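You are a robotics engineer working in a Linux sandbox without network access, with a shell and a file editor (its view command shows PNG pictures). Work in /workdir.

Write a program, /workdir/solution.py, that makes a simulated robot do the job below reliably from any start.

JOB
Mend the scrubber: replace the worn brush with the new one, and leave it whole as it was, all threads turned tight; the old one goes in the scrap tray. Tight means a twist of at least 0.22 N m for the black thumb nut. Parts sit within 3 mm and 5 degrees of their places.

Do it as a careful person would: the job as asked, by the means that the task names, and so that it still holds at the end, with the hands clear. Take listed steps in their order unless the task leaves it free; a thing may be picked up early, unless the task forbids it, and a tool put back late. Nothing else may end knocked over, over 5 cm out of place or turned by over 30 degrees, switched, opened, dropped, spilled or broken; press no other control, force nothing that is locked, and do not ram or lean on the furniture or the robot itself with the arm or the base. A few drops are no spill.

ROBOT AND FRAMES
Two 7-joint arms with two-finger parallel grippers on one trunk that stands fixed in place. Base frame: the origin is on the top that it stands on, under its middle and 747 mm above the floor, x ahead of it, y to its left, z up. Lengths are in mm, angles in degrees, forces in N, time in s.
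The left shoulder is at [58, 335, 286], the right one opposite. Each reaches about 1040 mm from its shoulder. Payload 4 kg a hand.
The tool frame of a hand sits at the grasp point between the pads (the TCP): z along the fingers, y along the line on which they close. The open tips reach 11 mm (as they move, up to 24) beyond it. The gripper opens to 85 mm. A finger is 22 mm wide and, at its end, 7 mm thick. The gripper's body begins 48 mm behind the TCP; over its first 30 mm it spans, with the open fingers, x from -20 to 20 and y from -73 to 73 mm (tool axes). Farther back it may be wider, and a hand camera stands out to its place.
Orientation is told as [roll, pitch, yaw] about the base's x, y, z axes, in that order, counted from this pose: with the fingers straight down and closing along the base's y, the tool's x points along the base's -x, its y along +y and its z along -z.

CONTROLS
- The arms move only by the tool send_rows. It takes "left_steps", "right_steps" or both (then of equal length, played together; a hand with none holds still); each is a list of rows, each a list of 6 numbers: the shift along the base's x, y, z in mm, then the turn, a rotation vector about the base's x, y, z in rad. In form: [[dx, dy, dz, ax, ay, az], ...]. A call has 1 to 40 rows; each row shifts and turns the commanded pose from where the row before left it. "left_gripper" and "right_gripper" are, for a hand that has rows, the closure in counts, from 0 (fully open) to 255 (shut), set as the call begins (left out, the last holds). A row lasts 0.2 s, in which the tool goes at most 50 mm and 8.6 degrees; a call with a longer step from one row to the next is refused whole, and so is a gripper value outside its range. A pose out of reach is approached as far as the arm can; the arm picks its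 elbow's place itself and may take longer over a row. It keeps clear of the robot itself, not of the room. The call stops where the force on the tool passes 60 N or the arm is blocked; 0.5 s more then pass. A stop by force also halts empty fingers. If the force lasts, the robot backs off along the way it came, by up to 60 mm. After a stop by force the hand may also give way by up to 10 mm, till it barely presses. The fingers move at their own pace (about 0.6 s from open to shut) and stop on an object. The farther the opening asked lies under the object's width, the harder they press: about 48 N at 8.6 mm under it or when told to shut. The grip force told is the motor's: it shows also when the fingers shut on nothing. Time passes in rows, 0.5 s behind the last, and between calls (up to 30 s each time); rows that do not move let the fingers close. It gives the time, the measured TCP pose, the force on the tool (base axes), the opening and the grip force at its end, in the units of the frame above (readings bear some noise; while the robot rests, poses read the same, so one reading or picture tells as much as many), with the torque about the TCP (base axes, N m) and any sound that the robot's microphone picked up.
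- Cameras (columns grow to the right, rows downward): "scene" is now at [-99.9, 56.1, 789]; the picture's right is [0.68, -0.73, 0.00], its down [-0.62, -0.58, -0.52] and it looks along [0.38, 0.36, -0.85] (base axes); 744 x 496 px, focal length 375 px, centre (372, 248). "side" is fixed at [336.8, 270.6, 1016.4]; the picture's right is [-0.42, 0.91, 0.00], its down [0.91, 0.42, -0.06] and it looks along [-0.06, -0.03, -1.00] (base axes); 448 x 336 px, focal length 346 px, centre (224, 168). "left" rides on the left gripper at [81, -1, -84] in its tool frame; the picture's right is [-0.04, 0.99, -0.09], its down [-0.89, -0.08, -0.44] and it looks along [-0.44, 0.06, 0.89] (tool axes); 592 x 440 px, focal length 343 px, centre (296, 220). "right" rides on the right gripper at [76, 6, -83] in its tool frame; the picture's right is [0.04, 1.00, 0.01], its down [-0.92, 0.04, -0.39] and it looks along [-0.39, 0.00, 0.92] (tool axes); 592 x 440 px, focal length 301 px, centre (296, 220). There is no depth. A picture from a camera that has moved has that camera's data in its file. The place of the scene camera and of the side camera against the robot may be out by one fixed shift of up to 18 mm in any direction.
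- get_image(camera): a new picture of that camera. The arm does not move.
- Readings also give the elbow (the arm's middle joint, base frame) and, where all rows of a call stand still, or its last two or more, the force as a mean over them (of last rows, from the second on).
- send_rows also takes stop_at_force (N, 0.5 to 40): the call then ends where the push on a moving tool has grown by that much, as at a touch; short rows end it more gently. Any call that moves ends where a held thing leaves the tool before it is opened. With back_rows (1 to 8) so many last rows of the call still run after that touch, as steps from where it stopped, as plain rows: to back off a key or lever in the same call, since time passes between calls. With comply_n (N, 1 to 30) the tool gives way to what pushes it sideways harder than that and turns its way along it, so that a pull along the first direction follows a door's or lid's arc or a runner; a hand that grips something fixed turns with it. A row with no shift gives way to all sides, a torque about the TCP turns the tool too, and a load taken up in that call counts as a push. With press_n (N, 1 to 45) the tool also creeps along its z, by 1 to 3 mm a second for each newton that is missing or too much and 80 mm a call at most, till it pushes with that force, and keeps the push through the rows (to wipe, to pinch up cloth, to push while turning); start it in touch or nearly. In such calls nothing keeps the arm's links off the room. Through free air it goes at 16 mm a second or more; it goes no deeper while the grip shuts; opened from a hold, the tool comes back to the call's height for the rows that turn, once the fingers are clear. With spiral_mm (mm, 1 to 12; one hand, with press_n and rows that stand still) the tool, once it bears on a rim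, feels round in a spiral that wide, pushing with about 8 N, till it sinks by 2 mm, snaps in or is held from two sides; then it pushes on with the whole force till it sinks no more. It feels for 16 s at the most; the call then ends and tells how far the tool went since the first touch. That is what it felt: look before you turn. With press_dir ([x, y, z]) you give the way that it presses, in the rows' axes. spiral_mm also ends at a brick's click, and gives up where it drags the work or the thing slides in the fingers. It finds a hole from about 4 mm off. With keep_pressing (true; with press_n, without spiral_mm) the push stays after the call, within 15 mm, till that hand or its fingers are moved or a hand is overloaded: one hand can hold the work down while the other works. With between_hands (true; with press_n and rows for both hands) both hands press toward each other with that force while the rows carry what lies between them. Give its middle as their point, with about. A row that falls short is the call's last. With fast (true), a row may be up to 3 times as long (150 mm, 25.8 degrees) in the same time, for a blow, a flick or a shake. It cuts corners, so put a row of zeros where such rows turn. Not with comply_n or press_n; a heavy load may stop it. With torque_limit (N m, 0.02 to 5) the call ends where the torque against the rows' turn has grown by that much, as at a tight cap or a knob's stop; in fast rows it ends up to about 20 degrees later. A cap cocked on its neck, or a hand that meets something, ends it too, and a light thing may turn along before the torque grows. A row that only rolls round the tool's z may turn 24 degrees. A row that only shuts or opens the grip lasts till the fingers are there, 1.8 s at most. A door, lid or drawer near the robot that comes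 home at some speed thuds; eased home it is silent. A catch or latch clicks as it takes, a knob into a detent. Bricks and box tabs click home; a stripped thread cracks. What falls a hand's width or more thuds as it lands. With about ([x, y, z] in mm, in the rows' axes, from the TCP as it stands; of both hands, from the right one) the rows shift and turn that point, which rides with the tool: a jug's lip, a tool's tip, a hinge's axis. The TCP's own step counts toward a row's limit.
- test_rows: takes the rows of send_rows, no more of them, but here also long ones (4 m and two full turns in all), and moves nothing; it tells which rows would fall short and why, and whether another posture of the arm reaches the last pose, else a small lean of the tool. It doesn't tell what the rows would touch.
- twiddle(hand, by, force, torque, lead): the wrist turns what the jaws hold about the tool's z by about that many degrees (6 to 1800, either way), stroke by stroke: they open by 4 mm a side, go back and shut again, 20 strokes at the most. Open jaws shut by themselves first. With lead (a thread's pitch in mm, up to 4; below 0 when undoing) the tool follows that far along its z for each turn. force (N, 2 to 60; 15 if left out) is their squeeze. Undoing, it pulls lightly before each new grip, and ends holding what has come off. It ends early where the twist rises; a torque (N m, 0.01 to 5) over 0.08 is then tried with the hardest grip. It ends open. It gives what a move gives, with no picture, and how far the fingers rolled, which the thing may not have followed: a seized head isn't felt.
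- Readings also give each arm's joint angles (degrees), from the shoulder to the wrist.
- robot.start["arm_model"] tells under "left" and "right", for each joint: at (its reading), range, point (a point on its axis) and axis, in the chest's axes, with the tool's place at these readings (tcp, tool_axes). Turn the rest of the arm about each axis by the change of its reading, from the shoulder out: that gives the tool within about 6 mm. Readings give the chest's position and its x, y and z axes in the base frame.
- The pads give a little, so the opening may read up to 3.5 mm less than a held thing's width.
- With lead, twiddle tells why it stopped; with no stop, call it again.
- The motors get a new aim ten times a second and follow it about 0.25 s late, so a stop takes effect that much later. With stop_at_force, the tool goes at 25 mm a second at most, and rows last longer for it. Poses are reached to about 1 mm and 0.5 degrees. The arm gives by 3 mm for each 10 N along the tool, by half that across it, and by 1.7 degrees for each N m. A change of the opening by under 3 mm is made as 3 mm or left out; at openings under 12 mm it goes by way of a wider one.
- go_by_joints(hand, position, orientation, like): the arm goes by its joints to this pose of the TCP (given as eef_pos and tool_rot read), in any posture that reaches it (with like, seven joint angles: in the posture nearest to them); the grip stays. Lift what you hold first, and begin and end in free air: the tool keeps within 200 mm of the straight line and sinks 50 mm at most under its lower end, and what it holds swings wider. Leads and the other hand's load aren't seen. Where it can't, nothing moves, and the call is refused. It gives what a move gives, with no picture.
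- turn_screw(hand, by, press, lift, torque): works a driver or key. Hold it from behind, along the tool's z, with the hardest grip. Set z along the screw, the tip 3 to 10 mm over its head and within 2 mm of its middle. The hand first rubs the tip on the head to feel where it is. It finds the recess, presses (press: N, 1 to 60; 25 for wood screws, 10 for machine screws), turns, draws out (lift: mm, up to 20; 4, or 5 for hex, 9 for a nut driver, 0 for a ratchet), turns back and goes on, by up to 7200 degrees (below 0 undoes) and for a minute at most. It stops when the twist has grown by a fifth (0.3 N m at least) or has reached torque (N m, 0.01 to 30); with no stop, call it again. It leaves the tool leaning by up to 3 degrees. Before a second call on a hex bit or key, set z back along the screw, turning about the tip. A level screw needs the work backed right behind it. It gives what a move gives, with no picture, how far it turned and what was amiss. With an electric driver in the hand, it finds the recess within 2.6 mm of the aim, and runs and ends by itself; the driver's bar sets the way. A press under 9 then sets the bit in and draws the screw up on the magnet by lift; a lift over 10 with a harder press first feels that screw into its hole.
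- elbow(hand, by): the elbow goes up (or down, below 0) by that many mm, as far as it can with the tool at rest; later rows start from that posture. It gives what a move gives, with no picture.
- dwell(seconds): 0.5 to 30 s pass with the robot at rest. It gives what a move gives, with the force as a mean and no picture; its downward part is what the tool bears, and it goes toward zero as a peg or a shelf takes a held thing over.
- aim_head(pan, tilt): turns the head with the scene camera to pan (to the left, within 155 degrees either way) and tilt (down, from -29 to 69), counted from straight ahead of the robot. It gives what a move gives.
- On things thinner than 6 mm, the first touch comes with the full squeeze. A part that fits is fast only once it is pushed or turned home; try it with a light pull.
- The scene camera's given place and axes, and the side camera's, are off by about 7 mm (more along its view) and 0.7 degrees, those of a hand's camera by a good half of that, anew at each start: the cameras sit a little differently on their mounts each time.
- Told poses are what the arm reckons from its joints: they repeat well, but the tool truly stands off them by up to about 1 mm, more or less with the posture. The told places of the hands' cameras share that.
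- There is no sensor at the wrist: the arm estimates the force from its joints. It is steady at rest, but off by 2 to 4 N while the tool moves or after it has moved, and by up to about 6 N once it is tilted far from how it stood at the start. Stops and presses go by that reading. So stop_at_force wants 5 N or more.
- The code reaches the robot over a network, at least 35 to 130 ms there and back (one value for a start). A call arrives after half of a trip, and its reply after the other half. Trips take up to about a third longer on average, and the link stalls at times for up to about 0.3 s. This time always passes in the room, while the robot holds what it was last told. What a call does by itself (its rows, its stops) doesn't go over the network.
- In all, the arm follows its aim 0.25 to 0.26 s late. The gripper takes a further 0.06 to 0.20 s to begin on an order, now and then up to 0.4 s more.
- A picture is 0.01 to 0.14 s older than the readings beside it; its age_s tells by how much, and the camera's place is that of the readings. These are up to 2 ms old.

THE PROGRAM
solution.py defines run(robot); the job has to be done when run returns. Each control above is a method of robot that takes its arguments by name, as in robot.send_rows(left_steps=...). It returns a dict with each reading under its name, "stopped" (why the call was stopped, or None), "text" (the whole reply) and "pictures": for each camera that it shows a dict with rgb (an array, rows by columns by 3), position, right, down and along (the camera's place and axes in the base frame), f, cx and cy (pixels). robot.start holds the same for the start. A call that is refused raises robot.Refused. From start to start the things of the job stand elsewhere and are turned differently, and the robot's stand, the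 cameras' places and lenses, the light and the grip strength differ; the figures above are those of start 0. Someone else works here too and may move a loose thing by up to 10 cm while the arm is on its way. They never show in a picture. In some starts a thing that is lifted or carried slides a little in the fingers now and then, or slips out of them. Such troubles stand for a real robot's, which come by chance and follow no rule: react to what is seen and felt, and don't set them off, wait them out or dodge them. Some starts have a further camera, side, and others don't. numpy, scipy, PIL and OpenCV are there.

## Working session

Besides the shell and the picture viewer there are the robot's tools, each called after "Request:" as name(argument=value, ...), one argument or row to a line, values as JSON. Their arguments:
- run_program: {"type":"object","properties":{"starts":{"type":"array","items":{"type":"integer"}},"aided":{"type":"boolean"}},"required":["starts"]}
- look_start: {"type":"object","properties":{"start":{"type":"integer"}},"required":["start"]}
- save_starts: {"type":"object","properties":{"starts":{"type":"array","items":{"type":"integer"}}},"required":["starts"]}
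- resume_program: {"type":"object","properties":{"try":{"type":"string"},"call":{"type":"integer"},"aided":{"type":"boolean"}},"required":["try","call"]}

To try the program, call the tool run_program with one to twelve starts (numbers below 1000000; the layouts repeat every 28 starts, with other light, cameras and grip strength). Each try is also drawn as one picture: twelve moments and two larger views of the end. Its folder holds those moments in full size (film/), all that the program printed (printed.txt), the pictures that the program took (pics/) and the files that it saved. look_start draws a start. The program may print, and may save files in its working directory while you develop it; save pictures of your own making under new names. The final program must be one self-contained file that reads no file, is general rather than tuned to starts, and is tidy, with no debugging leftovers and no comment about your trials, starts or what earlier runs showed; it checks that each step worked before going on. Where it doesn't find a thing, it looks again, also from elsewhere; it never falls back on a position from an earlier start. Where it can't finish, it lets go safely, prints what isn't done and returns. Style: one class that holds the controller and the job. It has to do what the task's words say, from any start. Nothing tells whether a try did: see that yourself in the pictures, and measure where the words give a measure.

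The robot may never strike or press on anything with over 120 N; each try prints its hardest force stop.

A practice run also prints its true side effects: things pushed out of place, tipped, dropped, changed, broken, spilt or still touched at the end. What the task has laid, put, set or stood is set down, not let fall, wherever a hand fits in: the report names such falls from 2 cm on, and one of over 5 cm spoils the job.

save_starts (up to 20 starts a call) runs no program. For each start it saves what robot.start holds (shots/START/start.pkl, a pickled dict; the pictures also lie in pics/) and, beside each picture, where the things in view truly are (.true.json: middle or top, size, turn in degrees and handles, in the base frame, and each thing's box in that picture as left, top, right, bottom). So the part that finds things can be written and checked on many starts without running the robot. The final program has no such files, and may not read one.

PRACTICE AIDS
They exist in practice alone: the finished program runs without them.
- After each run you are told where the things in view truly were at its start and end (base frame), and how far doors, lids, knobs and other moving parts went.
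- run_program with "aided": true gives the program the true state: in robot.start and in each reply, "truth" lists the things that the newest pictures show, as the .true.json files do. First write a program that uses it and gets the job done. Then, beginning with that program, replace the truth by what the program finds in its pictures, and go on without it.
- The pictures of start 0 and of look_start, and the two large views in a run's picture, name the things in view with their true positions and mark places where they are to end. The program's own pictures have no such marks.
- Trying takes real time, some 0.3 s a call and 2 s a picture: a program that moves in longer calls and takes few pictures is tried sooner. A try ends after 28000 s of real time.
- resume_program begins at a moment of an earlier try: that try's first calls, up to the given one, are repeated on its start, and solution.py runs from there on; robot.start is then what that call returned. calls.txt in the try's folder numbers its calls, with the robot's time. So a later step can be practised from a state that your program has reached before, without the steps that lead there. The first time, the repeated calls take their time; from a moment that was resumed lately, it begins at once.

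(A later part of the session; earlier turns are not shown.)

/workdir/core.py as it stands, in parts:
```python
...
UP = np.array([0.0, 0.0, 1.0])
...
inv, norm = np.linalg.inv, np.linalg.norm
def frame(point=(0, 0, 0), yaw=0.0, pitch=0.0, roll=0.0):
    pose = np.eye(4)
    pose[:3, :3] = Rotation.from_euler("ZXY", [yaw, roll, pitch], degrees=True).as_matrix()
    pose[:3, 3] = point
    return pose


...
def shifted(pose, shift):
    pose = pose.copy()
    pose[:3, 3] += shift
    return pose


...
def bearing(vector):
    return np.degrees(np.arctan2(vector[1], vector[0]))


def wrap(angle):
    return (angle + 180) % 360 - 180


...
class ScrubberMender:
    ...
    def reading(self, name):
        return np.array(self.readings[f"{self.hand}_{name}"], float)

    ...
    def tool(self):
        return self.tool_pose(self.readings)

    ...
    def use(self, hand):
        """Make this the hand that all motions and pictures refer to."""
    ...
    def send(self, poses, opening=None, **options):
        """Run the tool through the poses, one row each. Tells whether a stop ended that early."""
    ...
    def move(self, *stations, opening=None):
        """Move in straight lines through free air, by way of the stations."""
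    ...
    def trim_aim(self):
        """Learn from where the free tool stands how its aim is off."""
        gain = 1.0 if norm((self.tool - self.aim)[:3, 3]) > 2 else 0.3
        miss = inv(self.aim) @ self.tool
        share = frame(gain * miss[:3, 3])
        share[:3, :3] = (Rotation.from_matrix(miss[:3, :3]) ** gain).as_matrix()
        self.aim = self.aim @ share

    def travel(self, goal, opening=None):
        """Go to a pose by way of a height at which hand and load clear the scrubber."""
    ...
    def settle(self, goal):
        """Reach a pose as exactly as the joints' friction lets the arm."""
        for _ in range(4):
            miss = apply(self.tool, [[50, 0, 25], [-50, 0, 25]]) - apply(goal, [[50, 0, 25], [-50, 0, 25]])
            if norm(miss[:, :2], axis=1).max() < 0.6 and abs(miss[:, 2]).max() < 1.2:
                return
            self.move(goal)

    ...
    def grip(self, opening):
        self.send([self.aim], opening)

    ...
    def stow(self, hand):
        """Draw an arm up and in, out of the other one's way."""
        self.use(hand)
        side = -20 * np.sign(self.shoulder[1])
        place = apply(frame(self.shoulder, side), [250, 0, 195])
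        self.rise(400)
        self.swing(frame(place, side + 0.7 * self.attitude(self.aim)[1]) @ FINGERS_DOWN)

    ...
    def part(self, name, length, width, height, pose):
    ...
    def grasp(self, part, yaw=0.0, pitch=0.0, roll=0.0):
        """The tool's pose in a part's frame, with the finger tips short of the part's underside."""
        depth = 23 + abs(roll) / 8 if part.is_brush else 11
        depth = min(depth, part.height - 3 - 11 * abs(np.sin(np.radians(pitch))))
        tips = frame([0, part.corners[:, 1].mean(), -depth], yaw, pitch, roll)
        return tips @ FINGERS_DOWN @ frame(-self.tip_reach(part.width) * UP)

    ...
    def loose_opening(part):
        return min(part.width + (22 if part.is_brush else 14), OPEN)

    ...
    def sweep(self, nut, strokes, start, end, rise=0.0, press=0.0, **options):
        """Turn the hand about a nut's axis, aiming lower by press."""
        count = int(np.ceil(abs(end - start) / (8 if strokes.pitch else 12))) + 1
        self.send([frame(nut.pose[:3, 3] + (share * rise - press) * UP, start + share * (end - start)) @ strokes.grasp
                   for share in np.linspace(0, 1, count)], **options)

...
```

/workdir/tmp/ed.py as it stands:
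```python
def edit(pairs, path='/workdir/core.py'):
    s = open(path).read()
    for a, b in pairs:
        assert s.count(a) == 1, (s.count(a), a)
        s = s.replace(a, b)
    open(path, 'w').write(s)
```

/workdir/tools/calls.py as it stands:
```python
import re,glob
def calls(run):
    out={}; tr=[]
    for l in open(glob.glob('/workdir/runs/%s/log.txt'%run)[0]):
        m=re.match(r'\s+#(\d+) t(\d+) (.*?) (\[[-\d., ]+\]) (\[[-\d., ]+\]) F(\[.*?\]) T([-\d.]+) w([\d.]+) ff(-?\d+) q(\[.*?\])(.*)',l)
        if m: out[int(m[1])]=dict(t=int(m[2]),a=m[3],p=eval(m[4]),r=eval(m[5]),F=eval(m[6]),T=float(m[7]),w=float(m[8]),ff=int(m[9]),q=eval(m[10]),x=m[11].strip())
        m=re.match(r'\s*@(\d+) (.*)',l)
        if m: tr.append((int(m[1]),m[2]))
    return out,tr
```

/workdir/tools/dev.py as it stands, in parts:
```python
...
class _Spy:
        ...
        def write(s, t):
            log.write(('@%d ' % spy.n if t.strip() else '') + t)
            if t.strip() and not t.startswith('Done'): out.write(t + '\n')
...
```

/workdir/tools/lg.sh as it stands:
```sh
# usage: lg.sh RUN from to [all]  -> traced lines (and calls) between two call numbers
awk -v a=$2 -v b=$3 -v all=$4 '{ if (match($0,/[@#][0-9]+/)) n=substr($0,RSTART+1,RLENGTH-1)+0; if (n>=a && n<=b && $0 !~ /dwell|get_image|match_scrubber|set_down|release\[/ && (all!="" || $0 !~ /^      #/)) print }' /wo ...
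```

```bash
cd /workdir && W=190 sh tools/lg.sh 016_start54 640 664 1 | grep -v go_by; echo; W=190 sh tools/lg.sh 016_start54 772 790 1 | grep -v go_by
```

```text
#640 t1203 [0.36,18] [347.7,244.7,95.7] [-0.1,-0.1,64.0] F[-1.8,-0.5,4.7] T0.27 w27.0 ff19 q[-10,25,-34,130,26,32,72] 
#641 t1204 [129,1] [347.8,244.7,95.7] [-0.1,-0.1,64.0] F[-1.0,-0.4,2.2] T0.14 w42.6 ff0 q[-10,25,-34,130,26,32,72] 
#642 t1207 [11] [348.0,244.8,95.3] [0.2,0.0,174.1] F[-1.6,-1.2,2.2] T-0.06 w42.6 ff0 q[14,21,-3,130,2,29,-12] 
#643 t1208 [255,1] [347.8,244.6,95.4] [0.1,0.1,173.6] F[-0.2,-0.3,2.5] T-0.03 w27.7 ff64 q[14,21,-3,130,2,29,-12] 
#644 t1209 [2] [347.5,245.2,95.4] [0.2,0.2,172.1] F[-3.1,-2.8,4.0] T-0.19 w27.7 ff65 q[13,21,-4,131,2,29,-11] 
#645 t1210 [2] [347.5,245.0,95.5] [0.0,-0.1,170.6] F[-3.9,-1.7,3.5] T-0.05 w27.7 ff65 q[13,21,-4,130,3,29,-10] 
#646 t1211 [2] [347.5,244.9,95.5] [0.0,-0.1,169.0] F[-1.2,0.2,2.3] T0.08 w27.7 ff65 q[13,21,-5,130,3,29,-9] 
#647 t1212 [2] [348.1,245.2,95.2] [0.2,-0.1,168.0] F[-3.6,-1.8,6.3] T-0.12 w27.7 ff65 q[12,21,-5,130,3,29,-8] 
#648 t1213 [2] [348.1,245.1,95.2] [0.2,0.0,166.5] F[-0.8,1.2,0.6] T0.17 w27.7 ff65 q[12,21,-5,130,4,29,-6] 
#649 t1214 [2] [347.8,244.9,95.1] [0.1,0.1,164.9] F[-1.4,-1.3,2.1] T-0.02 w27.7 ff65 q[12,21,-6,130,4,29,-5] 
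#650 t1215 [2] [347.3,244.7,95.3] [0.0,-0.2,163.3] F[-1.3,2.4,1.3] T0.2 w27.7 ff65 q[11,21,-6,130,4,29,-4] 
#651 t1216 [2] [347.3,244.6,95.2] [0.1,-0.2,161.8] F[-3.0,-1.1,3.1] T-0.02 w27.7 ff64 q[11,21,-7,130,5,29,-3] 
#652 t1217 [2] [347.4,244.6,95.1] [0.2,-0.1,160.3] F[-2.6,1.1,0.6] T0.42 w27.7 ff64 q[10,21,-7,130,5,29,-2] 
#653 t1218 [2] [347.2,244.3,95.0] [0.1,0.1,158.9] F[-3.9,-1.1,1.6] T0.06 w27.7 ff65 q[10,21,-7,130,5,29,-1] 
#654 t1219 [2] [347.5,245.1,95.0] [0.1,0.0,157.5] F[-0.3,0.1,2.0] T-0.01 w27.7 ff65 q[10,21,-8,130,6,29,1] 
#655 t1220 [2] [347.4,244.9,95.0] [0.1,-0.1,156.0] F[0.8,2.5,2.3] T0.21 w27.7 ff65 q[10,21,-8,130,6,29,2] 
#656 t1221 [129,1] [347.6,244.9,95.8] [0.0,0.1,155.6] F[-0.5,0.1,2.7] T0.02 w42.6 ff0 q[10,21,-8,130,6,29,2] 
@656 pull_tight[nut<348.0 245.0 82.6 y83.7>,{cost=3.78 grasp=<0.1 -0.2 12.9 y0.0> pitch=0 ends=[-116.28,83.72]}] -> 0.23 
#657 t1224 [11] [348.3,245.3,95.8] [-0.2,0.1,-96.3] F[-0.5,0.6,2.1] T0.02 w42.6 ff0 q[34,21,22,131,-16,31,-83] 
#658 t1225 [179,1] [347.7,245.4,95.5] [-0.2,0.0,-96.2] F[-0.8,0.8,1.9] T0.09 w27.7 ff18 q[34,21,22,131,-16,31,-83] 
#659 t1230 [0.36,18] [347.6,246.6,94.6] [-0.2,-0.1,63.9] F[-1.2,3.4,2.1] T0.24 w27.7 ff17 q[-10,25,-34,130,26,32,72] 
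#660 t1231 [129,1] [348.1,244.8,94.6] [-0.2,-0.1,63.8] F[-1.1,0.4,2.1] T0.12 w41.4 ff0 q[-10,25,-34,130,26,32,72] 
#661 t1234 [11] [349.4,246.1,96.0] [0.1,-0.1,174.0] F[1.7,1.8,2.6] T-0.03 w42.2 ff1 q[13,21,-3,130,2,29,-12] 
#662 t1235 [255,1] [348.0,245.6,96.0] [-0.2,0.1,173.6] F[0.2,-0.4,3.3] T-0.06 w0.0 ff55 q[14,20,-3,130,3,29,-12] 
@662 Mishap: the fingers did not close on the nut.
#663 t1236 [213,1] [347.9,245.9,95.0] [-0.2,0.1,173.6] F[-0.7,0.0,2.2] T0.01 w14.1 ff0 q[14,21,-3,130,3,29,-12] 
#664 t1237 [3] [347.7,245.6,145.8] [-0.1,0.2,173.6] F[-1.4,1.4,1.3] T-0.02 w14.1 ff0 q[13,13,-4,126,2,40,-12] 
@664 let_go[] ->  
@664 plan_strokes[0] -> {cost=3.78 grasp=<0.0 0.0 12.7 y0.0> pitch=0 ends=[-116.28,83.72]} 

#772 t1430 [2] [203.7,-18.0,41.9] [0.1,0.3,119.8] F[-2.0,-0.2,1.1] T-0.04 w27.7 ff65 q[66,34,-1,120,1,26,-8] 
@772 pick[nut<203.9 -17.8 9.0 y-0.2>,.] ->  nut<203.7 -18.0 9.0 y-0.2> grasp<0.4 -0.2 12.6 y-60.0>
#773 t1431 [5] [204.1,-18.0,137.8] [0.1,0.3,119.8] F[0.0,-0.1,1.3] T-0.09 w27.7 ff65 q[66,22,-2,114,1,43,-8] 
#776 t1438 [14] [322.3,247.6,110.6] [0.1,-0.2,-97.4] F[-0.2,1.2,1.5] T0.08 w27.4 ff65 q[35,16,22,134,-12,31,-86] 
@778 see_held[1.20] ->  moved<0.5 0.0 0.0 y-0.0>
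#779 t1442 [6.0,10] [322.7,247.9,101.6] [0.0,-0.2,-97.4] F[1.0,-0.8,1.9] T0.12 w27.4 ff65 q[34,18,21,135,-13,29,-85] ['row 9']
#780 t1443 [6.0,4] [322.7,247.9,101.6] [0.0,-0.2,-97.4] F[0.9,-0.7,2.0] T0.12 w27.4 ff65 q[34,18,21,135,-14,29,-85] ['row 3']
@780 offer[<322.7 247.6 90.0 y82.6>] -> -1.05 
#781 t1444 [179,1] [322.7,247.9,101.5] [-0.1,-0.2,-97.3] F[0.7,-0.5,2.0] T0.12 w27.4 ff19 q[34,18,21,135,-14,29,-85] 
#782 t1446 [0.36,18] [322.7,247.8,101.4] [-0.1,-0.2,-123.4] F[-2.2,0.3,1.8] T0.12 w27.4 ff20 q[28,17,14,134,-9,29,-64] ['row 4: TQ']
@782 Mishap: the arm did not get there (row 4: TQ).
@782 best_place[nut<322.9 248.0 89.0 y82.6>,.,<-0.2 0.2 12.6 y-0.0>] -> <203.7 -18.3 9.0 y0.0> 
#783 t1447 [3] [322.6,248.0,138.0] [-0.1,-0.3,-123.4] F[-0.7,-0.5,-7.2] T0.12 w27.4 ff19 q[30,12,16,132,-6,38,-67] 
#786 t1452 [6] [207.3,-29.2,118.5] [1.0,0.2,179.8] F[-0.2,0.9,8.6] T-0.15 w28.1 ff17 q[67,25,0,114,0,40,-67] ['row 5: the force on the tool passed its limit at 69 N (the readings are from af
@786 Mishap while letting go: the arm did not get there (row 5: the force on the tool passed its limit at 69 N (the readings are from after the stop)).
@786 best_place[nut<322.9 248.0 89.0 y82.6>,.,<-0.2 0.2 12.6 y-0.0>] -> <203.7 -18.3 9.0 y0.0> 
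#787 t1454 [2] [206.2,-27.1,131.6] [1.6,0.4,-180.0] F[1.1,1.6,-8.0] T0.0 w27.0 ff16 q[67,23,0,114,0,41,-67] 
#789 t1456 [5] [206.9,-29.6,117.0] [0.1,0.6,179.8] F[-0.3,-3.6,2.1] T0.0 w28.1 ff16 q[68,26,0,114,1,40,-68] ['row 4: the force on the tool passed its limit at 72 N (the readings are from aft
@789 Mishap while letting go: the arm did not get there (row 4: the force on the tool passed its limit at 72 N (the readings are from after the stop)).
#790 t1457 [2] [206.1,-27.6,132.7] [0.8,0.4,-179.9] F[0.9,2.5,-7.8] T0.08 w27.0 ff16 q[68,23,0,114,0,42,-68] 
```

```bash
cd /workdir && W=150 sh tools/lg.sh 016_start54 440 700 | grep -v "best_place\|see_part\|let_go\|plan_str" | head -50; python3 tools/replay.py 016_start54 3 400 664-690
```

```text
@441 pull_tight[nut<347.9 245.5 86.8 y83.7>,{cost=3.78 grasp=<0.3 -0.0 12.8 y0.0> pitch=0 ends=[-116.29,83.71]}] -> 0.05 
@465 pull_tight[nut<347.7 245.6 84.0 y83.7>,{cost=3.78 grasp=<0.3 -0.0 12.8 y0.0> pitch=0 ends=[-116.29,83.71]}] -> 0.02 
@477 pull_tight[nut<347.9 245.5 83.3 y83.7>,{cost=3.78 grasp=<0.3 -0.0 12.8 y0.0> pitch=0 ends=[-116.29,83.71]}] -> 0.05 
@489 pull_tight[nut<347.9 245.4 82.6 y83.7>,{cost=3.78 grasp=<0.3 -0.0 12.8 y0.0> pitch=0 ends=[-116.29,83.71]}] -> 0.06 
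@492 Mishap: the arm did not get there (row 18: TQ).
@535 comes_off[nut<348.1 245.6 87.5 y83.7>] -> False 
@542 comes_off[nut<348.1 245.5 88.2 y83.7>] -> False 
@549 comes_off[nut<348.1 245.5 88.9 y83.7>] -> False 
@556 comes_off[nut<348.0 245.8 89.6 y83.7>] -> True 
@557 unscrew[0] ->  nut<348.0 245.8 89.6 y83.7> seat<348.3 245.7 -7.8 y-0.5>
@572 track_scrubber[] ->  base<397.0 334.5 -7.8 y-0.6> s0.9316
@574 track_scrubber[] ->  base<397.1 334.5 -7.8 y-0.5> s0.9316
@583 see_held[3] ->  moved<0.1 -0.1 0.0 y0.0>
@584 pick[nut<400.2 159.5 9.0 y40.1>,.] ->  nut<400.3 159.5 9.0 y40.1> grasp<-0.4 0.1 12.9 y0.0>
@589 see_held[1.20] ->  moved<-0.5 0.3 0.0 y0.0>
@591 offer[<348.2 245.8 90.0 y83.7>] -> -0.85 
@596 comes_off[nut<347.4 245.3 88.5 y83.7>] -> False 
@596 start_thread[0,{cost=3.78 grasp=<0.0 0.0 12.7 y0.0> pitch=0 ends=[-116.28,83.72]}] ->  
@637 pull_tight[nut<348.0 245.1 82.9 y83.7>,{cost=3.78 grasp=<0.1 -0.2 12.9 y0.0> pitch=0 ends=[-116.28,83.72]}] -> 0.09 
@656 pull_tight[nut<348.0 245.0 82.6 y83.7>,{cost=3.78 grasp=<0.1 -0.2 12.9 y0.0> pitch=0 ends=[-116.28,83.72]}] -> 0.23 
@662 Mishap: the fingers did not close on the nut.
@679 track_scrubber[] ->  base<415.3 290.5 -7.8 y-36.5> s0.9316
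```

View /workdir/tmp/m1.png

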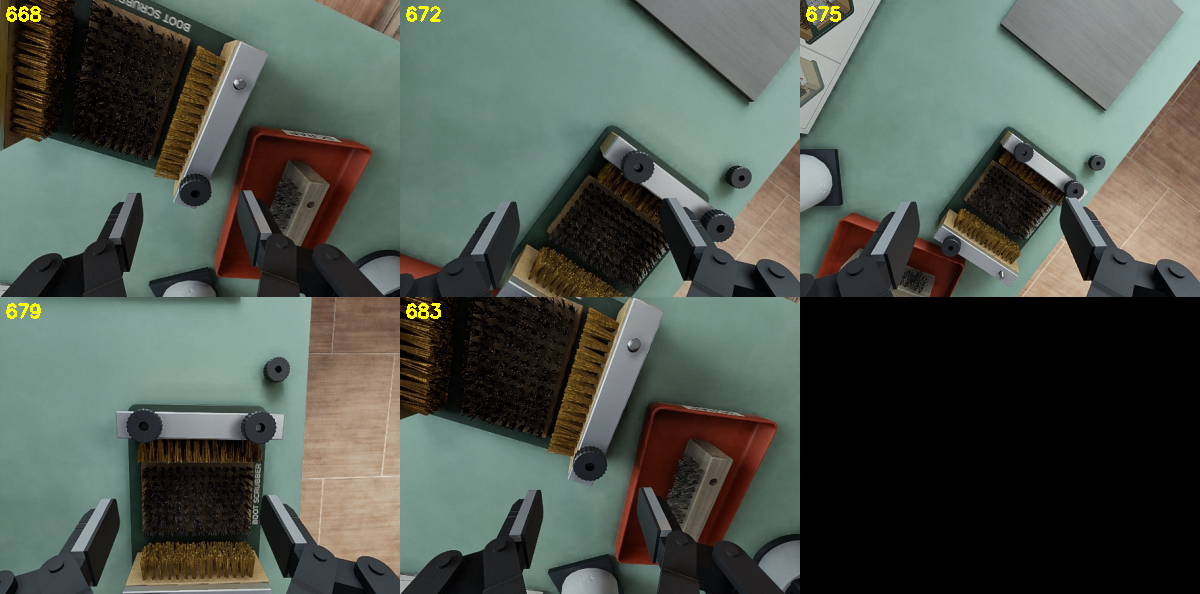

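```bash
cd /workdir && cat tools/pulls.py; cat > tmp/t1.py <<'E'
import sys,glob,re; sys.path.insert(0,'/workdir/tools')
from calls import calls
for d in sorted(glob.glob('/workdir/runs/01[56]_*')):
    run=d.split('/')[-1]; C,tr=calls(run)
    ev=[]
    for n,c in C.items():
        if re.match(r'\[0\.\d+, \d+\]',c['a']) and n-1 in C and n+1 in C:
            p=C[n-1]; q=C[n+1]
            dq=c['q'][6]-p['q'][6]
            ev.append((n,'S',c,p,q))
    for n,t in tr:
        if t.startswith('pull_tight'): ev.append((n,'P',float(t.split('-> ')[1]),0,0))
        if t.startswith('start_thread'): ev.append((n,'B',0,0,0))
        if t.startswith(('Mishap','Done')): ev.append((n,'E',0,0,0))
    ev.sort(key=lambda e:e[0]); on=False; seq=[]
    for n,k,c,p,q in ev:
        if k=='B': on=True; seq=[]
        elif k=='E':
            if on and len(seq)>5: print(run[2:].replace('start',''),n,len(seq),' '.join(seq[-5:]))
            on=False
        elif on and k=='S': seq.append('s(%s%.2f w%.1f)'%('!' if 'torque' in c['x'] else '',c['T']-q['T'] if q['w']>c['w']+5 else 0,c['w']-p['w']))
        elif on: seq.append('P%.2f'%c)
E
python3 tmp/t1.py
```

```text
import sys; sys.path.insert(0,'/workdir/tools')
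from calls import calls
for run in sys.argv[1:]:
    C,tr=calls(run); print(run)
    for n,l in tr:
        if l.startswith('pull_tight') and abs(float(l.split('-> ')[1]))>0.12:
            k=n-1
            while not C[k]['a'].startswith('[255'): k-=1
            pre='light ff%d drop %.2f'%(C[k-3]['ff'],C[k-3]['T']-C[k-2]['T']) if k-3 in C and C[k-3]['ff']>5 else 'fresh'
            print('  @%d %s | open %.2f shut %.2f |'%(n,pre,C[k-1]['T'],C[k]['T']),*['%.2f'%C[j]['T'] for j in range(k+1,n) if j in C],'| open %.2f'%C[n]['T'])
6_30 506 12 s(-0.01 w0.0) s(0.05 w0.0) P0.07 s(0.13 w0.0) P0.33
6_30 630 17 s(-0.02 w0.0) s(-0.03 w0.0) P0.10 s(0.08 w0.0) P0.38
6_37 624 15 s(-0.01 w0.0) s(-0.05 w0.0) s(-0.06 w0.0) P0.08 s(!-0.29 w0.0)
6_38 432 11 s(0.01 w0.0) s(0.01 w0.0) s(0.01 w0.0) P0.27 s(!-0.29 w0.0)
6_38 597 11 s(0.08 w0.0) P0.09 s(-0.06 w0.0) P0.11 s(!-0.15 w-0.5)
6_39 427 10 s(0.00 w0.0) s(0.05 w0.0) s(0.02 w0.0) s(0.19 w0.0) P0.33
6_39 499 10 s(-0.01 w0.0) s(-0.03 w0.0) s(0.03 w0.0) P0.05 s(!-0.08 w0.4)
6_39 665 11 s(-0.03 w0.0) s(-0.06 w0.0) s(0.02 w0.0) s(0.12 w0.0) P0.43
6_40 514 8 s(0.03 w0.0) s(-0.07 w0.0) s(0.00 w0.0) s(0.03 w0.0) s(!-0.01 w0.0)
6_40 666 10 s(0.02 w0.0) s(0.01 w0.0) s(0.00 w0.0) P0.05 s(!-0.32 w0.0)
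6_40 917 10 s(-0.04 w0.0) s(-0.02 w0.0) s(-0.06 w0.0) P0.04 s(!-0.23 w-0.3)
6_40 1097 12 P0.05 s(-0.03 w0.0) P0.06 s(0.31 w0.0) P0.58
6_40 1334 10 s(-0.03 w0.0) s(-0.04 w0.0) s(-0.05 w0.0) P0.04 s(!-0.33 w0.0)
6_40 1482 10 s(0.02 w0.0) s(0.03 w0.0) s(0.05 w0.0) P0.02 s(!-0.24 w-0.3)
6_44 594 13 s(0.00 w0.0) P0.05 s(-0.02 w0.0) P0.08 s(!-0.07 w0.0)
6_54 492 13 s(-0.03 w0.0) P0.05 s(-0.12 w0.0) P0.06 s(!-0.17 w0.0)
6_54 662 12 s(0.02 w0.0) P0.09 s(0.13 w0.0) P0.23 s(0.12 w0.0)
6_55 451 13 s(0.01 w0.0) P0.03 s(-0.01 w0.0) P0.20 s(!0.06 w-0.8)
6_55 634 13 P0.07 s(-0.02 w0.0) P0.04 s(0.37 w0.5) P0.38
6_55 797 11 s(0.02 w0.0) P0.06 s(-0.02 w0.0) P0.08 s(!-0.19 w0.0)
6_55 957 11 s(0.00 w0.0) P0.05 s(-0.02 w0.0) P0.07 s(!-0.13 w-0.5)
6_55 1129 11 s(0.03 w0.0) P0.06 s(0.04 w0.0) P0.12 s(!-0.28 w0.0)
6_59 557 14 s(0.02 w0.0) s(-0.11 w0.0) s(-0.03 w0.0) s(0.09 w-0.6) s(!-0.01 w0.3)
6_59 737 13 s(-0.02 w0.0) s(-0.06 w0.0) s(-0.02 w0.0) s(0.07 w0.0) s(!-0.18 w-0.6)
6_59 910 12 s(-0.01 w0.0) s(0.01 w0.0) s(-0.02 w0.0) s(-0.06 w-0.6) s(!-0.03 w-0.6)
6_59 1183 13 s(0.01 w0.0) s(-0.08 w0.0) s(0.12 w0.0) s(0.17 w0.9) P0.39
6_59 1290 14 s(-0.08 w0.0) s(0.00 w0.0) s(0.04 w0.6) s(0.00 w0.6) P0.49
6_70 469 12 P0.07 s(-0.05 w0.0) P0.12 s(0.30 w0.6) P0.35
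6_70 582 12 s(0.00 w0.0) s(0.05 w0.0) s(0.03 w0.0) P0.17 s(!-0.31 w0.0)
6_70 807 14 s(-0.05 w0.0) P0.06 s(-0.10 w0.0) P0.13 s(!-0.29 w-0.6)
6_70 985 11 s(0.04 w0.0) s(0.04 w0.0) s(-0.01 w0.0) P0.06 s(!-0.43 w-0.3)
```

```bash
cd /workdir && cat tools/exp0.py; ls -t tmp/*.py | head -20; cat $(grep -l "def experiment" $(ls -t tmp/*.py) | head -1); cat runs/014_start56/printed.txt | head -40 | cut -c1-220
```

```text
"""usage: exp0.py expfile -> solution.py = core + experiment(m), no saved state"""
import sys
dev=open('/workdir/tools/dev.py').read().replace('try: m.mend()','try: experiment(m)')
open('/workdir/solution.py','w').write(open('/workdir/core.py').read()+dev+open(sys.argv[1]).read())
tmp/t1.py
tmp/e22.py
tmp/core_v2.py
tmp/e21.py
tmp/e20.py
tmp/x3.py
tmp/x2.py
tmp/x1.py
tmp/e4.py
tmp/b.py
tmp/e3.py
tmp/a.py
tmp/e2.py
tmp/e1.py
tmp/ed.py
tmp/core_v1.py
def experiment(m):
    R=m.robot; m.use('right'); T0=R.start['truth']
    b=[t for t in T0 if t['name']=='scrubber base'][0]; m.scale=b['size'][0]/240; m.bench=b['foot_top_z'][0]
    hand,idle=('left','right') if b['centre'][1]>0 else ('right','left')
    m.stow(idle); m.use(hand)
    N=[t for t in T0 if t['name']=='black thumb nut' and abs(wrap(t['yaw']-b['yaw']))<2] or [t for t in T0 if t['name']=='black thumb nut']
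    n=min(N,key=lambda t:abs(norm(np.array(t['centre'][:2])-m.shoulder[:2])-450))
    nut=m.part('thumb nut',30,30,18,frame([*n['centre'][:2],n['foot_top_z'][1]]))
    S=Record(grasp=m.grasp(nut,0,0),pitch=0); h0=bearing(nut.pose[:3,3]-m.shoulder)+60
    goal=frame(nut.pose[:3,3],h0)@S.grasp
    m.travel(shifted(goal,40*UP),m.loose_opening(nut)); m.move(goal); m.settle(goal)
    def truth():
        T=R.get_image(camera=hand).get('truth',[])
        bb=[t for t in T if t['name']=='scrubber base'][0]
        nn=min([t for t in T if t['name']=='black thumb nut'],key=lambda t:norm(np.array(t['centre'][:2])-nut.pose[:2,3]))
        return 'base %d nut %d'%(wrap(b['yaw']-bb['yaw']),wrap(bb['yaw']-nn['yaw']))
    def T(): return m.reading('ft_torque')[2]
    def head(): return h0+wrap(bearing(m.tool[:3,0])-h0)
    def stroke(under,angles,lim=None,start=0):
        m.grip(m.loose_opening(nut)); m.sweep(nut,S,head(),h0-start); m.trim_aim()
        m.grip(nut.width-under); t0=T()
        m.send([frame(nut.pose[:3,3],h0-start-a)@S.grasp for a in np.cumsum(angles)],**(dict(torque_limit=lim) if lim else {}))
        return '%s%.0f(%.2f>%.2f)'%('*' if m.readings['stopped'] else '',h0-start-head(),t0,T())
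    def P(s): open('res.txt','a').write(s+'\n')
    P('s %.3f %s'%(m.scale,truth()))
    P('light '+stroke(3.5,[0]+[9]*3)+' ff%.0f '%m.reading('finger_force')+truth()+' | '+stroke(3.5,[0]+[9]*2)+' '+truth())
    for name,lead in (('none',[]),('still',[0]*4),('slow',[.5]*4)):
        P(name+' '+' '.join('%s:%s'%(l,stroke(3.5,lead+[6]*3,l)) for l in (.1,.15,.2,.3))+' '+truth())
    P('undo '+stroke(20,[-9]*7,start=63)+' '+truth())
    o=[]
    for l in (.1,.15,.2,.3):
        o.append('%s:%s %s'%(l,stroke(3.5,[0]+[9]*9,l),truth())); stroke(20,[-9]*7,start=63)
    P('mid '+' '.join(o))
    P('down '+stroke(3.5,[0]+[9]*9)+' '+truth())
    P('full '+' | '.join(stroke(20,[0]*3+[3]*4,l)+' '+truth() for l in (.2,.3,.4,.5,.7,1.)))
    m.grip(m.loose_opening(nut)); m.move(shifted(m.aim,40*UP))
```

```bash
cd /workdir && cat > tmp/e23.py <<'E'
from ed import edit
edit([('{"stop_at_force", "spiral_mm"}','{"stop_at_force", "spiral_mm", "torque_limit"}')])
E
cd tmp && python3 e23.py && cd .. && cat > tmp/x4.py <<'E'
def experiment(m):
    R=m.robot; m.use('right'); T0=R.start['truth']
    b=[t for t in T0 if t['name']=='scrubber base'][0]; m.scale=b['size'][0]/240; m.bench=b['foot_top_z'][0]
    hand,idle=('left','right') if b['centre'][1]>0 else ('right','left')
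    m.stow(idle); m.use(hand)
    N=[t for t in T0 if t['name']=='black thumb nut' and abs(wrap(t['yaw']-b['yaw']))<2] or [t for t in T0 if t['name']=='black thumb nut']
    n=min(N,key=lambda t:abs(norm(np.array(t['centre'][:2])-m.shoulder[:2])-400))
    nut=m.part('thumb nut',30,30,18,frame([*n['centre'][:2],n['foot_top_z'][1]]))
    S=Record(grasp=m.grasp(nut,0,0),pitch=0); h0=bearing(nut.pose[:3,3]-m.shoulder)+30
    goal=frame(nut.pose[:3,3],h0)@S.grasp
    m.travel(shifted(goal,40*UP),m.loose_opening(nut)); m.move(goal); m.settle(goal)
    def truth():
        T=R.get_image(camera=hand).get('truth',[])
        bb=[t for t in T if t['name']=='scrubber base'][0]
        nn=min([t for t in T if t['name']=='black thumb nut'],key=lambda t:norm(np.array(t['centre'][:2])-nut.pose[:2,3]))
        return 'base %d nut %d'%(wrap(b['yaw']-bb['yaw']),wrap(bb['yaw']-nn['yaw']))
    def T(): return m.reading('ft_torque')[2]
    def head(): return h0+wrap(bearing(m.tool[:3,0])-h0)
    def pull(angles,press=0,start=0,calls=1):
        m.sweep(nut,S,head(),h0-start); m.trim_aim(); t0=T()
        m.grip(0); f0=m.reading('contact_force')[2]; ts=[]
        for k in range(calls):
            m.send([frame(nut.pose[:3,3]-press*UP,h0-start-k*sum(angles)-a)@S.grasp for a in np.cumsum(angles)]); ts.append(T())
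        f=m.reading('contact_force')[2]-f0
        m.send([frame(nut.pose[:3,3],head())@S.grasp],m.loose_opening(nut))
        return '(%.2f|%s|%.2f%s)'%(t0,' '.join('%.2f'%t for t in ts),T(),' F%.0f'%f if press else '')
    def P(s): open('res.txt','a').write(s+'\n')
    P('s %.3f %s'%(m.scale,truth()))
    slow=[.5]*6+[.25]*4
    P('undo '+pull([-10]*9,start=90)+truth())
    P('free '+' '.join(pull(slow,p,calls=2) for p in (0,0,4,4))+' '+truth())
    P('near '+pull([5]*9)+truth())
    for p in (0,0,4,0,0,4,4):
        P('tight p%d '%p+pull(slow,p,calls=2)+' '+truth())
    P('undo '+pull([-10]*12,start=120,press=4)+truth())
    m.sweep(nut,S,head(),h0)
    for k in range(2):
        r=m.readings=R.twiddle(hand=hand,by=200,force=8,torque=0.3,lead=1.25); m.aim=m.tool
        P('twiddle '+' '.join(l for l in r['text'].split('\n') if not l.startswith(('left_', 'right_', 'chest', 'head')))[:400]+str(m.reading('joint angles').round())+truth())
    m.grip(m.loose_opening(nut)); m.move(shifted(m.aim,40*UP))
E
python3 tools/exp0.py tmp/x4.py && python3 -c "import solution"
```

```text
(no output)
```

Request:
run_program(
  starts=[54,70,55],
  aided=true,
)

```text
start 54: the program ran to its end; ended at 136 s after 88 calls; force stops 0; side effects: scrub nut2 is still touched; picture: runs/017_start54/film.png
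truly, at the start (base frame, mm): scrubber base middle [397.0, 335.0, 35.0], turned 89.0 degrees; new brush middle [543.0, 604.0, 27.0], turned -29.0 degrees; clamp bar middle [396.0, 245.0, 62.0], turned 89.0 degrees; side brush middle [398.0, 412.0, 30.0], turned -91.0 degrees; clamp bar middle [398.0, 424.0, 62.0], turned -91.0 degrees; black thumb nut middle [445.0, 245.0, 75.0], turned 89.0 degrees; black thumb nut middle [348.0, 246.0, 77.0], turned 4.0 degrees; black thumb nut middle [446.0, 424.0, 75.0], turned 89.0 degrees; black thumb nut middle [349.0, 425.0, 75.0], turned 89.0 degrees; worn brush middle [396.0, 252.0, 30.0], turned 89.0 degrees; scrub scrap top [203.0, 156.0, -4.0], turned 65.0 degrees; spares board middle [557.0, 610.0, -4.0], turned 54.0 degrees; scrap tray middle [203.0, 156.0, 8.0], turned 65.0 degrees; boot scrubber leaflet middle [100.0, 624.0, 117.0], turned 58.0 degrees
truly, at the end (base frame, mm): scrubber base middle [385.0, 344.0, 35.0], turned 81.0 degrees; new brush middle [543.0, 604.0, 27.0], turned -29.0 degrees; clamp bar middle [371.0, 256.0, 62.0], turned 81.0 degrees; side brush middle [397.0, 420.0, 30.0], turned -99.0 degrees; clamp bar middle [399.0, 432.0, 62.0], turned -99.0 degrees; black thumb nut middle [419.0, 248.0, 75.0], turned 81.0 degrees; black thumb nut middle [323.0, 263.0, 77.0], turned -4.0 degrees; black thumb nut middle [447.0, 425.0, 75.0], turned 54.0 degrees; black thumb nut middle [351.0, 440.0, 75.0], turned 81.0 degrees; worn brush middle [372.0, 262.0, 30.0], turned 81.0 degrees; scrub scrap top [203.0, 156.0, -4.0], turned 65.0 degrees; spares board middle [557.0, 610.0, -4.0], turned 54.0 degrees; scrap tray middle [203.0, 156.0, 8.0], turned 65.0 degrees; boot scrubber leaflet middle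 [100.0, 624.0, 117.0], turned 58.0 degrees
^^^^^^^^^^^^^^^^^^^^^^^^^^^^^^^^^^^^^^^^^^^^^^^^^^^^^^^^^^^^^^^^^^^^^^^^^^^^^^^^^^^^^^
  File "solution.py", line 190, in send
    self.readings = self.robot.send_rows(**options)
                    ~~~~~~~~~~~~~~~~~~~~^^^^^^^^^^^
  File "solution.py", line 1278, in call
    try: r = getattr(s.r, name)(**kw)
             ~~~~~~~~~~~~~~~~~~^^^^^^
           ~~~~~~~~~~~~^^
Refused: row 1 steps farther than a row can; nothing moved

start 70: the program ran to its end; ended at 134 s after 84 calls; force stops 0; side effects: scrub nut1 is still touched; picture: runs/017_start70/film.png
truly, at the start (base frame, mm): scrubber base middle [567.0, -543.0, 42.0], turned -31.0 degrees; new brush middle [837.0, -681.0, 34.0], turned 63.0 degrees; clamp bar middle [489.0, -496.0, 70.0], turned -31.0 degrees; side brush middle [634.0, -585.0, 37.0], turned 149.0 degrees; clamp bar middle [645.0, -591.0, 70.0], turned 149.0 degrees; black thumb nut middle [463.0, -538.0, 84.0], turned 5.0 degrees; black thumb nut middle [515.0, -453.0, 83.0], turned -31.0 degrees; black thumb nut middle [619.0, -634.0, 83.0], turned -31.0 degrees; black thumb nut middle [671.0, -549.0, 83.0], turned -31.0 degrees; worn brush middle [494.0, -499.0, 37.0], turned -31.0 degrees; scrub scrap top [346.0, -352.0, 3.0], turned -34.0 degrees; yellow t-shirt middle [214.0, 7.0, 25.0], its own corners (two of the hem, then the upper outer ends) [[230.0, 18.0, 0.0], [163.0, 22.0, 0.0], [121.0, 24.0, 4.0], [311.0, 22.0, 0.0]], the middle of its top edge [118.0, 71.0, 0.0], 24% lying open; scrap tray middle [346.0, -352.0, 14.0], turned -34.0 degrees
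truly, at the end (base frame, mm): scrubber base middle [556.0, -548.0, 42.0], turned -38.0 degrees; new brush middle [837.0, -681.0, 34.0], turned 63.0 degrees; clamp bar middle [484.0, -491.0, 70.0], turned -38.0 degrees; side brush middle [619.0, -596.0, 37.0], turned 142.0 degrees; clamp bar middle [629.0, -604.0, 70.0], turned 142.0 degrees; black thumb nut middle [454.0, -530.0, 84.0], turned -2.0 degrees; black thumb nut middle [515.0, -452.0, 83.0], turned -65.0 degrees; black thumb nut middle [598.0, -643.0, 83.0], turned -38.0 degrees; black thumb nut middle [659.0, -565.0, 83.0], turned -38.0 degrees; worn brush middle [489.0, -495.0, 37.0], turned -38.0 degrees; scrub scrap top [346.0, -352.0, 3.0], turned -34.0 degrees; scrap tray middle [346.0, -352.0, 14.0], turned -34.0 degrees; boot scrubber leaflet middle [772.0, -273.0, 122.0], turned -37.0 degrees; spares board middle [828.0, -708.0, 3.0], turned -36.0 degrees
^^^^^^^^^^^^^^^^^^^^^^^^^^^^^^^^^^^^^^^^^^^^^^^^^^^^^^^^^^^^^^^^^^^^^^^^^^^^^^^^^^^^^^
  File "solution.py", line 190, in send
    self.readings = self.robot.send_rows(**options)
                    ~~~~~~~~~~~~~~~~~~~~^^^^^^^^^^^
  File "solution.py", line 1278, in call
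    try: r = getattr(s.r, name)(**kw)
             ~~~~~~~~~~~~~~~~~~^^^^^^
           ~~~~~~~~~~~~^^
Refused: row 1 steps farther than a row can; nothing moved

start 55: the program ran to its end; ended at 130 s after 84 calls; force stops 0; side effects: scrub nut0 is still touched; picture: runs/017_start55/film.png
truly, at the start (base frame, mm): scrubber base middle [598.0, -548.0, 39.0], turned -17.0 degrees; new brush middle [813.0, -683.0, 32.0], turned -99.0 degrees; clamp bar middle [513.0, -521.0, 66.0], turned -17.0 degrees; side brush middle [672.0, -571.0, 35.0], turned 163.0 degrees; clamp bar middle [684.0, -575.0, 66.0], turned 163.0 degrees; black thumb nut middle [499.0, -567.0, 79.0], turned -17.0 degrees; black thumb nut middle [528.0, -475.0, 81.0], turned 116.0 degrees; black thumb nut middle [669.0, -621.0, 79.0], turned -17.0 degrees; black thumb nut middle [698.0, -529.0, 79.0], turned -17.0 degrees; worn brush middle [519.0, -523.0, 35.0], turned -17.0 degrees; scrub scrap top [376.0, -365.0, 1.0], turned -15.0 degrees; scrap tray middle [376.0, -365.0, 14.0], turned -15.0 degrees; yellow t-shirt middle [187.0, 22.0, 23.0], its own corners (two of the hem, then the upper outer ends) [[203.0, 33.0, -1.0], [135.0, 34.0, -1.0], [93.0, 34.0, 3.0], [283.0, 41.0, -2.0]], the middle of its top edge [88.0, 81.0, -1.0], 24% lying open
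truly, at the end (base frame, mm): scrubber base middle [598.0, -548.0, 39.0], turned -18.0 degrees; new brush middle [813.0, -683.0, 32.0], turned -99.0 degrees; clamp bar middle [513.0, -521.0, 66.0], turned -18.0 degrees; side brush middle [672.0, -571.0, 35.0], turned 162.0 degrees; clamp bar middle [684.0, -575.0, 66.0], turned 162.0 degrees; black thumb nut middle [499.0, -567.0, 79.0], turned -49.0 degrees; black thumb nut middle [528.0, -475.0, 81.0], turned 115.0 degrees; black thumb nut middle [669.0, -621.0, 79.0], turned -18.0 degrees; black thumb nut middle [698.0, -529.0, 79.0], turned -18.0 degrees; worn brush middle [519.0, -523.0, 35.0], turned -18.0 degrees; scrub scrap top [376.0, -365.0, 1.0], turned -15.0 degrees; scrap tray middle [376.0, -365.0, 14.0], turned -15.0 degrees; spares board middle [864.0, -656.0, 1.0], turned -42.0 degrees; boot scrubber leaflet middle [777.0, -208.0, 125.0], turned -10.0 degrees
^^^^^^^^^^^^^^^^^^^^^^^^^^^^^^^^^^^^^^^^^^^^^^^^^^^^^^^^^^^^^^^^^^^^^^^^^^^^^^^^^^^^^^
  File "solution.py", line 190, in send
    self.readings = self.robot.send_rows(**options)
                    ~~~~~~~~~~~~~~~~~~~~^^^^^^^^^^^
  File "solution.py", line 1278, in call
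    try: r = getattr(s.r, name)(**kw)
             ~~~~~~~~~~~~~~~~~~^^^^^^
           ~~~~~~~~~~~~^^
Refused: row 1 steps farther than a row can; nothing moved
```

```bash
cd /workdir && cat runs/017_start*/res.txt
```

```text
s 0.933 base 0 nut 0
undo (-0.10|-0.06|-0.05)base -1 nut -90
free (-0.05|0.06 0.02|0.00) (0.11|0.03 0.05|-0.01) (-0.04|-0.03 0.01|-0.02 F7) (-0.03|0.02 0.01|-0.04 F9) base -1 nut -59
near (-0.02|-0.01|-0.01)base -1 nut -14
tight p0 (-0.02|-0.07 0.19|0.10) base -1 nut -6
tight p0 (0.01|-0.14 -0.01|0.01) base -1 nut 3
tight p4 (0.02|0.23 -0.07|-0.04 F6) base 0 nut 9
tight p0 (-0.04|-0.02 0.20|0.04) base 2 nut 13
tight p0 (0.09|0.21 -0.09|0.12) base 6 nut 16
tight p4 (0.03|0.54 -0.05|0.00 F2) base 7 nut 22
tight p4 (0.10|0.10 0.74|0.04 F4) base 9 nut 26
s 0.929 base 0 nut 0
undo (-0.05|0.00|-0.01)base 0 nut -90
free (-0.01|-0.05 0.01|0.03) (0.08|0.15 0.03|0.01) (0.04|0.02 0.00|0.03 F6) (-0.07|-0.01 -0.03|-0.11 F7) base 1 nut -59
near (-0.03|0.00|0.02)base 1 nut -14
tight p0 (0.04|-0.13 0.11|0.02) base 1 nut -5
tight p0 (0.07|-0.10 0.08|-0.01) base 1 nut 2
tight p4 (-0.07|0.22 0.12|-0.04 F7) base 1 nut 9
tight p0 (-0.03|-0.21 -0.19|-0.07) base 1 nut 15
tight p0 (-0.09|0.47 0.43|0.02) base 1 nut 21
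tight p4 (-0.04|0.15 0.32|0.03 F6) base 1 nut 27
tight p4 (0.05|0.35 0.39|0.01 F6) base 1 nut 31
s 0.954 base 0 nut 0
undo (-0.10|-0.13|-0.07)base 0 nut -90
free (-0.10|-0.11 -0.01|-0.12) (-0.10|0.01 0.02|0.00) (-0.03|-0.11 -0.09|-0.12 F8) (-0.09|-0.06 0.04|-0.17 F8) base 0 nut -58
near (-0.02|-0.20|-0.03)base 0 nut -13
tight p0 (-0.08|-0.01 -0.14|-0.04) base 0 nut -5
tight p0 (-0.04|-0.10 0.17|-0.06) base 1 nut 2
tight p4 (-0.13|-0.09 0.31|-0.14 F3) base 1 nut 8
tight p0 (-0.13|0.32 0.20|-0.10) base 1 nut 15
tight p0 (-0.06|-0.31 0.10|0.05) base 4 nut 18
tight p4 (-0.05|0.26 -0.31|-0.02 F4) base 5 nut 24
tight p4 (-0.04|0.62 0.68|-0.04 F6) base 8 nut 27
```

```bash
cd /workdir && for s in 1 33 56; do cat runs/014_start$s/res.txt | grep -v undo | cut -c1-260; done
```

```text
s 0.963 base 0 nut 0
light 27(0.06>0.26) ff19 base 0 nut 7 | 18(0.13>-0.04) base 0 nut 7
none 0.1:*1(-0.04>-0.11) 0.15:*1(-0.13>-0.24) 0.2:*0(-0.16>-0.05) 0.3:18(0.13>0.00) base 0 nut 7
still 0.1:*1(0.08>-0.21) 0.15:*0(-0.09>-0.04) 0.2:18(0.18>0.06) 0.3:*5(-0.09>-0.27) base 0 nut 8
slow 0.1:*-0(0.00>-0.13) 0.15:*1(-0.07>-0.15) 0.2:19(-0.09>0.18) 0.3:20(-0.04>0.11) base 0 nut 8
mid 0.1:*43(-0.07>-0.01) base 0 nut -12 0.15:*70(-0.07>-0.24) base 0 nut -4 0.2:*80(-0.09>-0.08) base 0 nut 5 0.3:81(-0.17>0.15) base 0 nut 5
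down 80(-0.02>0.17) base 0 nut 6
full *0(0.28>0.12) base 0 nut 7 | *1(0.06>-0.41) base 0 nut 8 | *11(-0.23>-0.17) base 0 nut 19 | *3(-0.14>-0.27) base 0 nut 20 | 10(-0.22>0.82) base 0 nut 25 | 10(-0.09>0.46) base 0 nut 26
s 1.062 base 0 nut 0
light 27(-0.06>0.17) ff22 base 0 nut 13 | 17(-0.03>0.33) base 0 nut 14
none 0.1:*2(-0.03>-0.37) 0.15:*1(-0.18>-0.32) 0.2:*2(0.06>-0.22) 0.3:*12(-0.15>-0.07) base 0 nut 13
still 0.1:*17(0.10>-0.07) 0.15:*9(-0.01>-0.20) 0.2:*1(-0.01>-0.37) 0.3:*13(-0.19>-0.41) base 0 nut 13
slow 0.1:*0(0.06>0.01) 0.15:*0(-0.01>-0.05) 0.2:*1(-0.07>-0.01) 0.3:*5(-0.24>-0.36) base 0 nut 13
mid 0.1:*47(-0.02>-0.12) base 0 nut -5 0.15:*57(-0.04>0.05) base 0 nut -10 0.2:81(0.07>0.01) base 0 nut 5 0.3:*70(0.06>-0.23) base 0 nut 12
down 80(-0.05>0.10) base 0 nut 12
full *0(-0.01>-0.08) base 0 nut 12 | *4(0.07>-0.45) base 0 nut 16 | *5(0.21>-0.44) base 0 nut 21 | *1(-0.09>-0.49) base 0 nut 24 | *1(-0.28>-0.17) base 0 nut 26 | *2(0.03>-0.39) base 0 nut 30
s 0.946 base 0 nut 0
light 27(0.05>-0.09) ff18 base 0 nut 9 | 18(0.07>0.15) base 0 nut 10
none 0.1:*2(-0.15>-0.11) 0.15:*6(-0.07>-0.06) 0.2:*8(-0.13>-0.12) 0.3:*17(-0.21>-0.04) base 0 nut 10
still 0.1:*1(-0.22>-0.33) 0.15:*3(-0.10>-0.24) 0.2:*8(-0.02>-0.17) 0.3:17(-0.04>0.12) base 0 nut 10
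slow 0.1:*0(-0.12>0.04) 0.15:*8(0.01>-0.09) 0.2:*11(-0.08>-0.11) 0.3:19(-0.10>0.20) base 0 nut 10
mid 0.1:*46(-0.10>-0.09) base 0 nut -7 0.15:*48(-0.10>-0.04) base 0 nut -22 0.2:81(-0.10>-0.04) base 0 nut -4 0.3:*30(-0.06>-0.09) base 0 nut -37
down 81(-0.02>-0.01) base 0 nut -19
full 12(-0.16>-0.01) base 0 nut -7 | 12(-0.07>-0.04) base 0 nut 4 | *11(-0.04>-0.32) base 0 nut 15 | 11(0.10>0.36) base 0 nut 16 | 11(-0.13>0.35) base 0 nut 16 | 11(-0.07>0.33) base 0 nut 17
```

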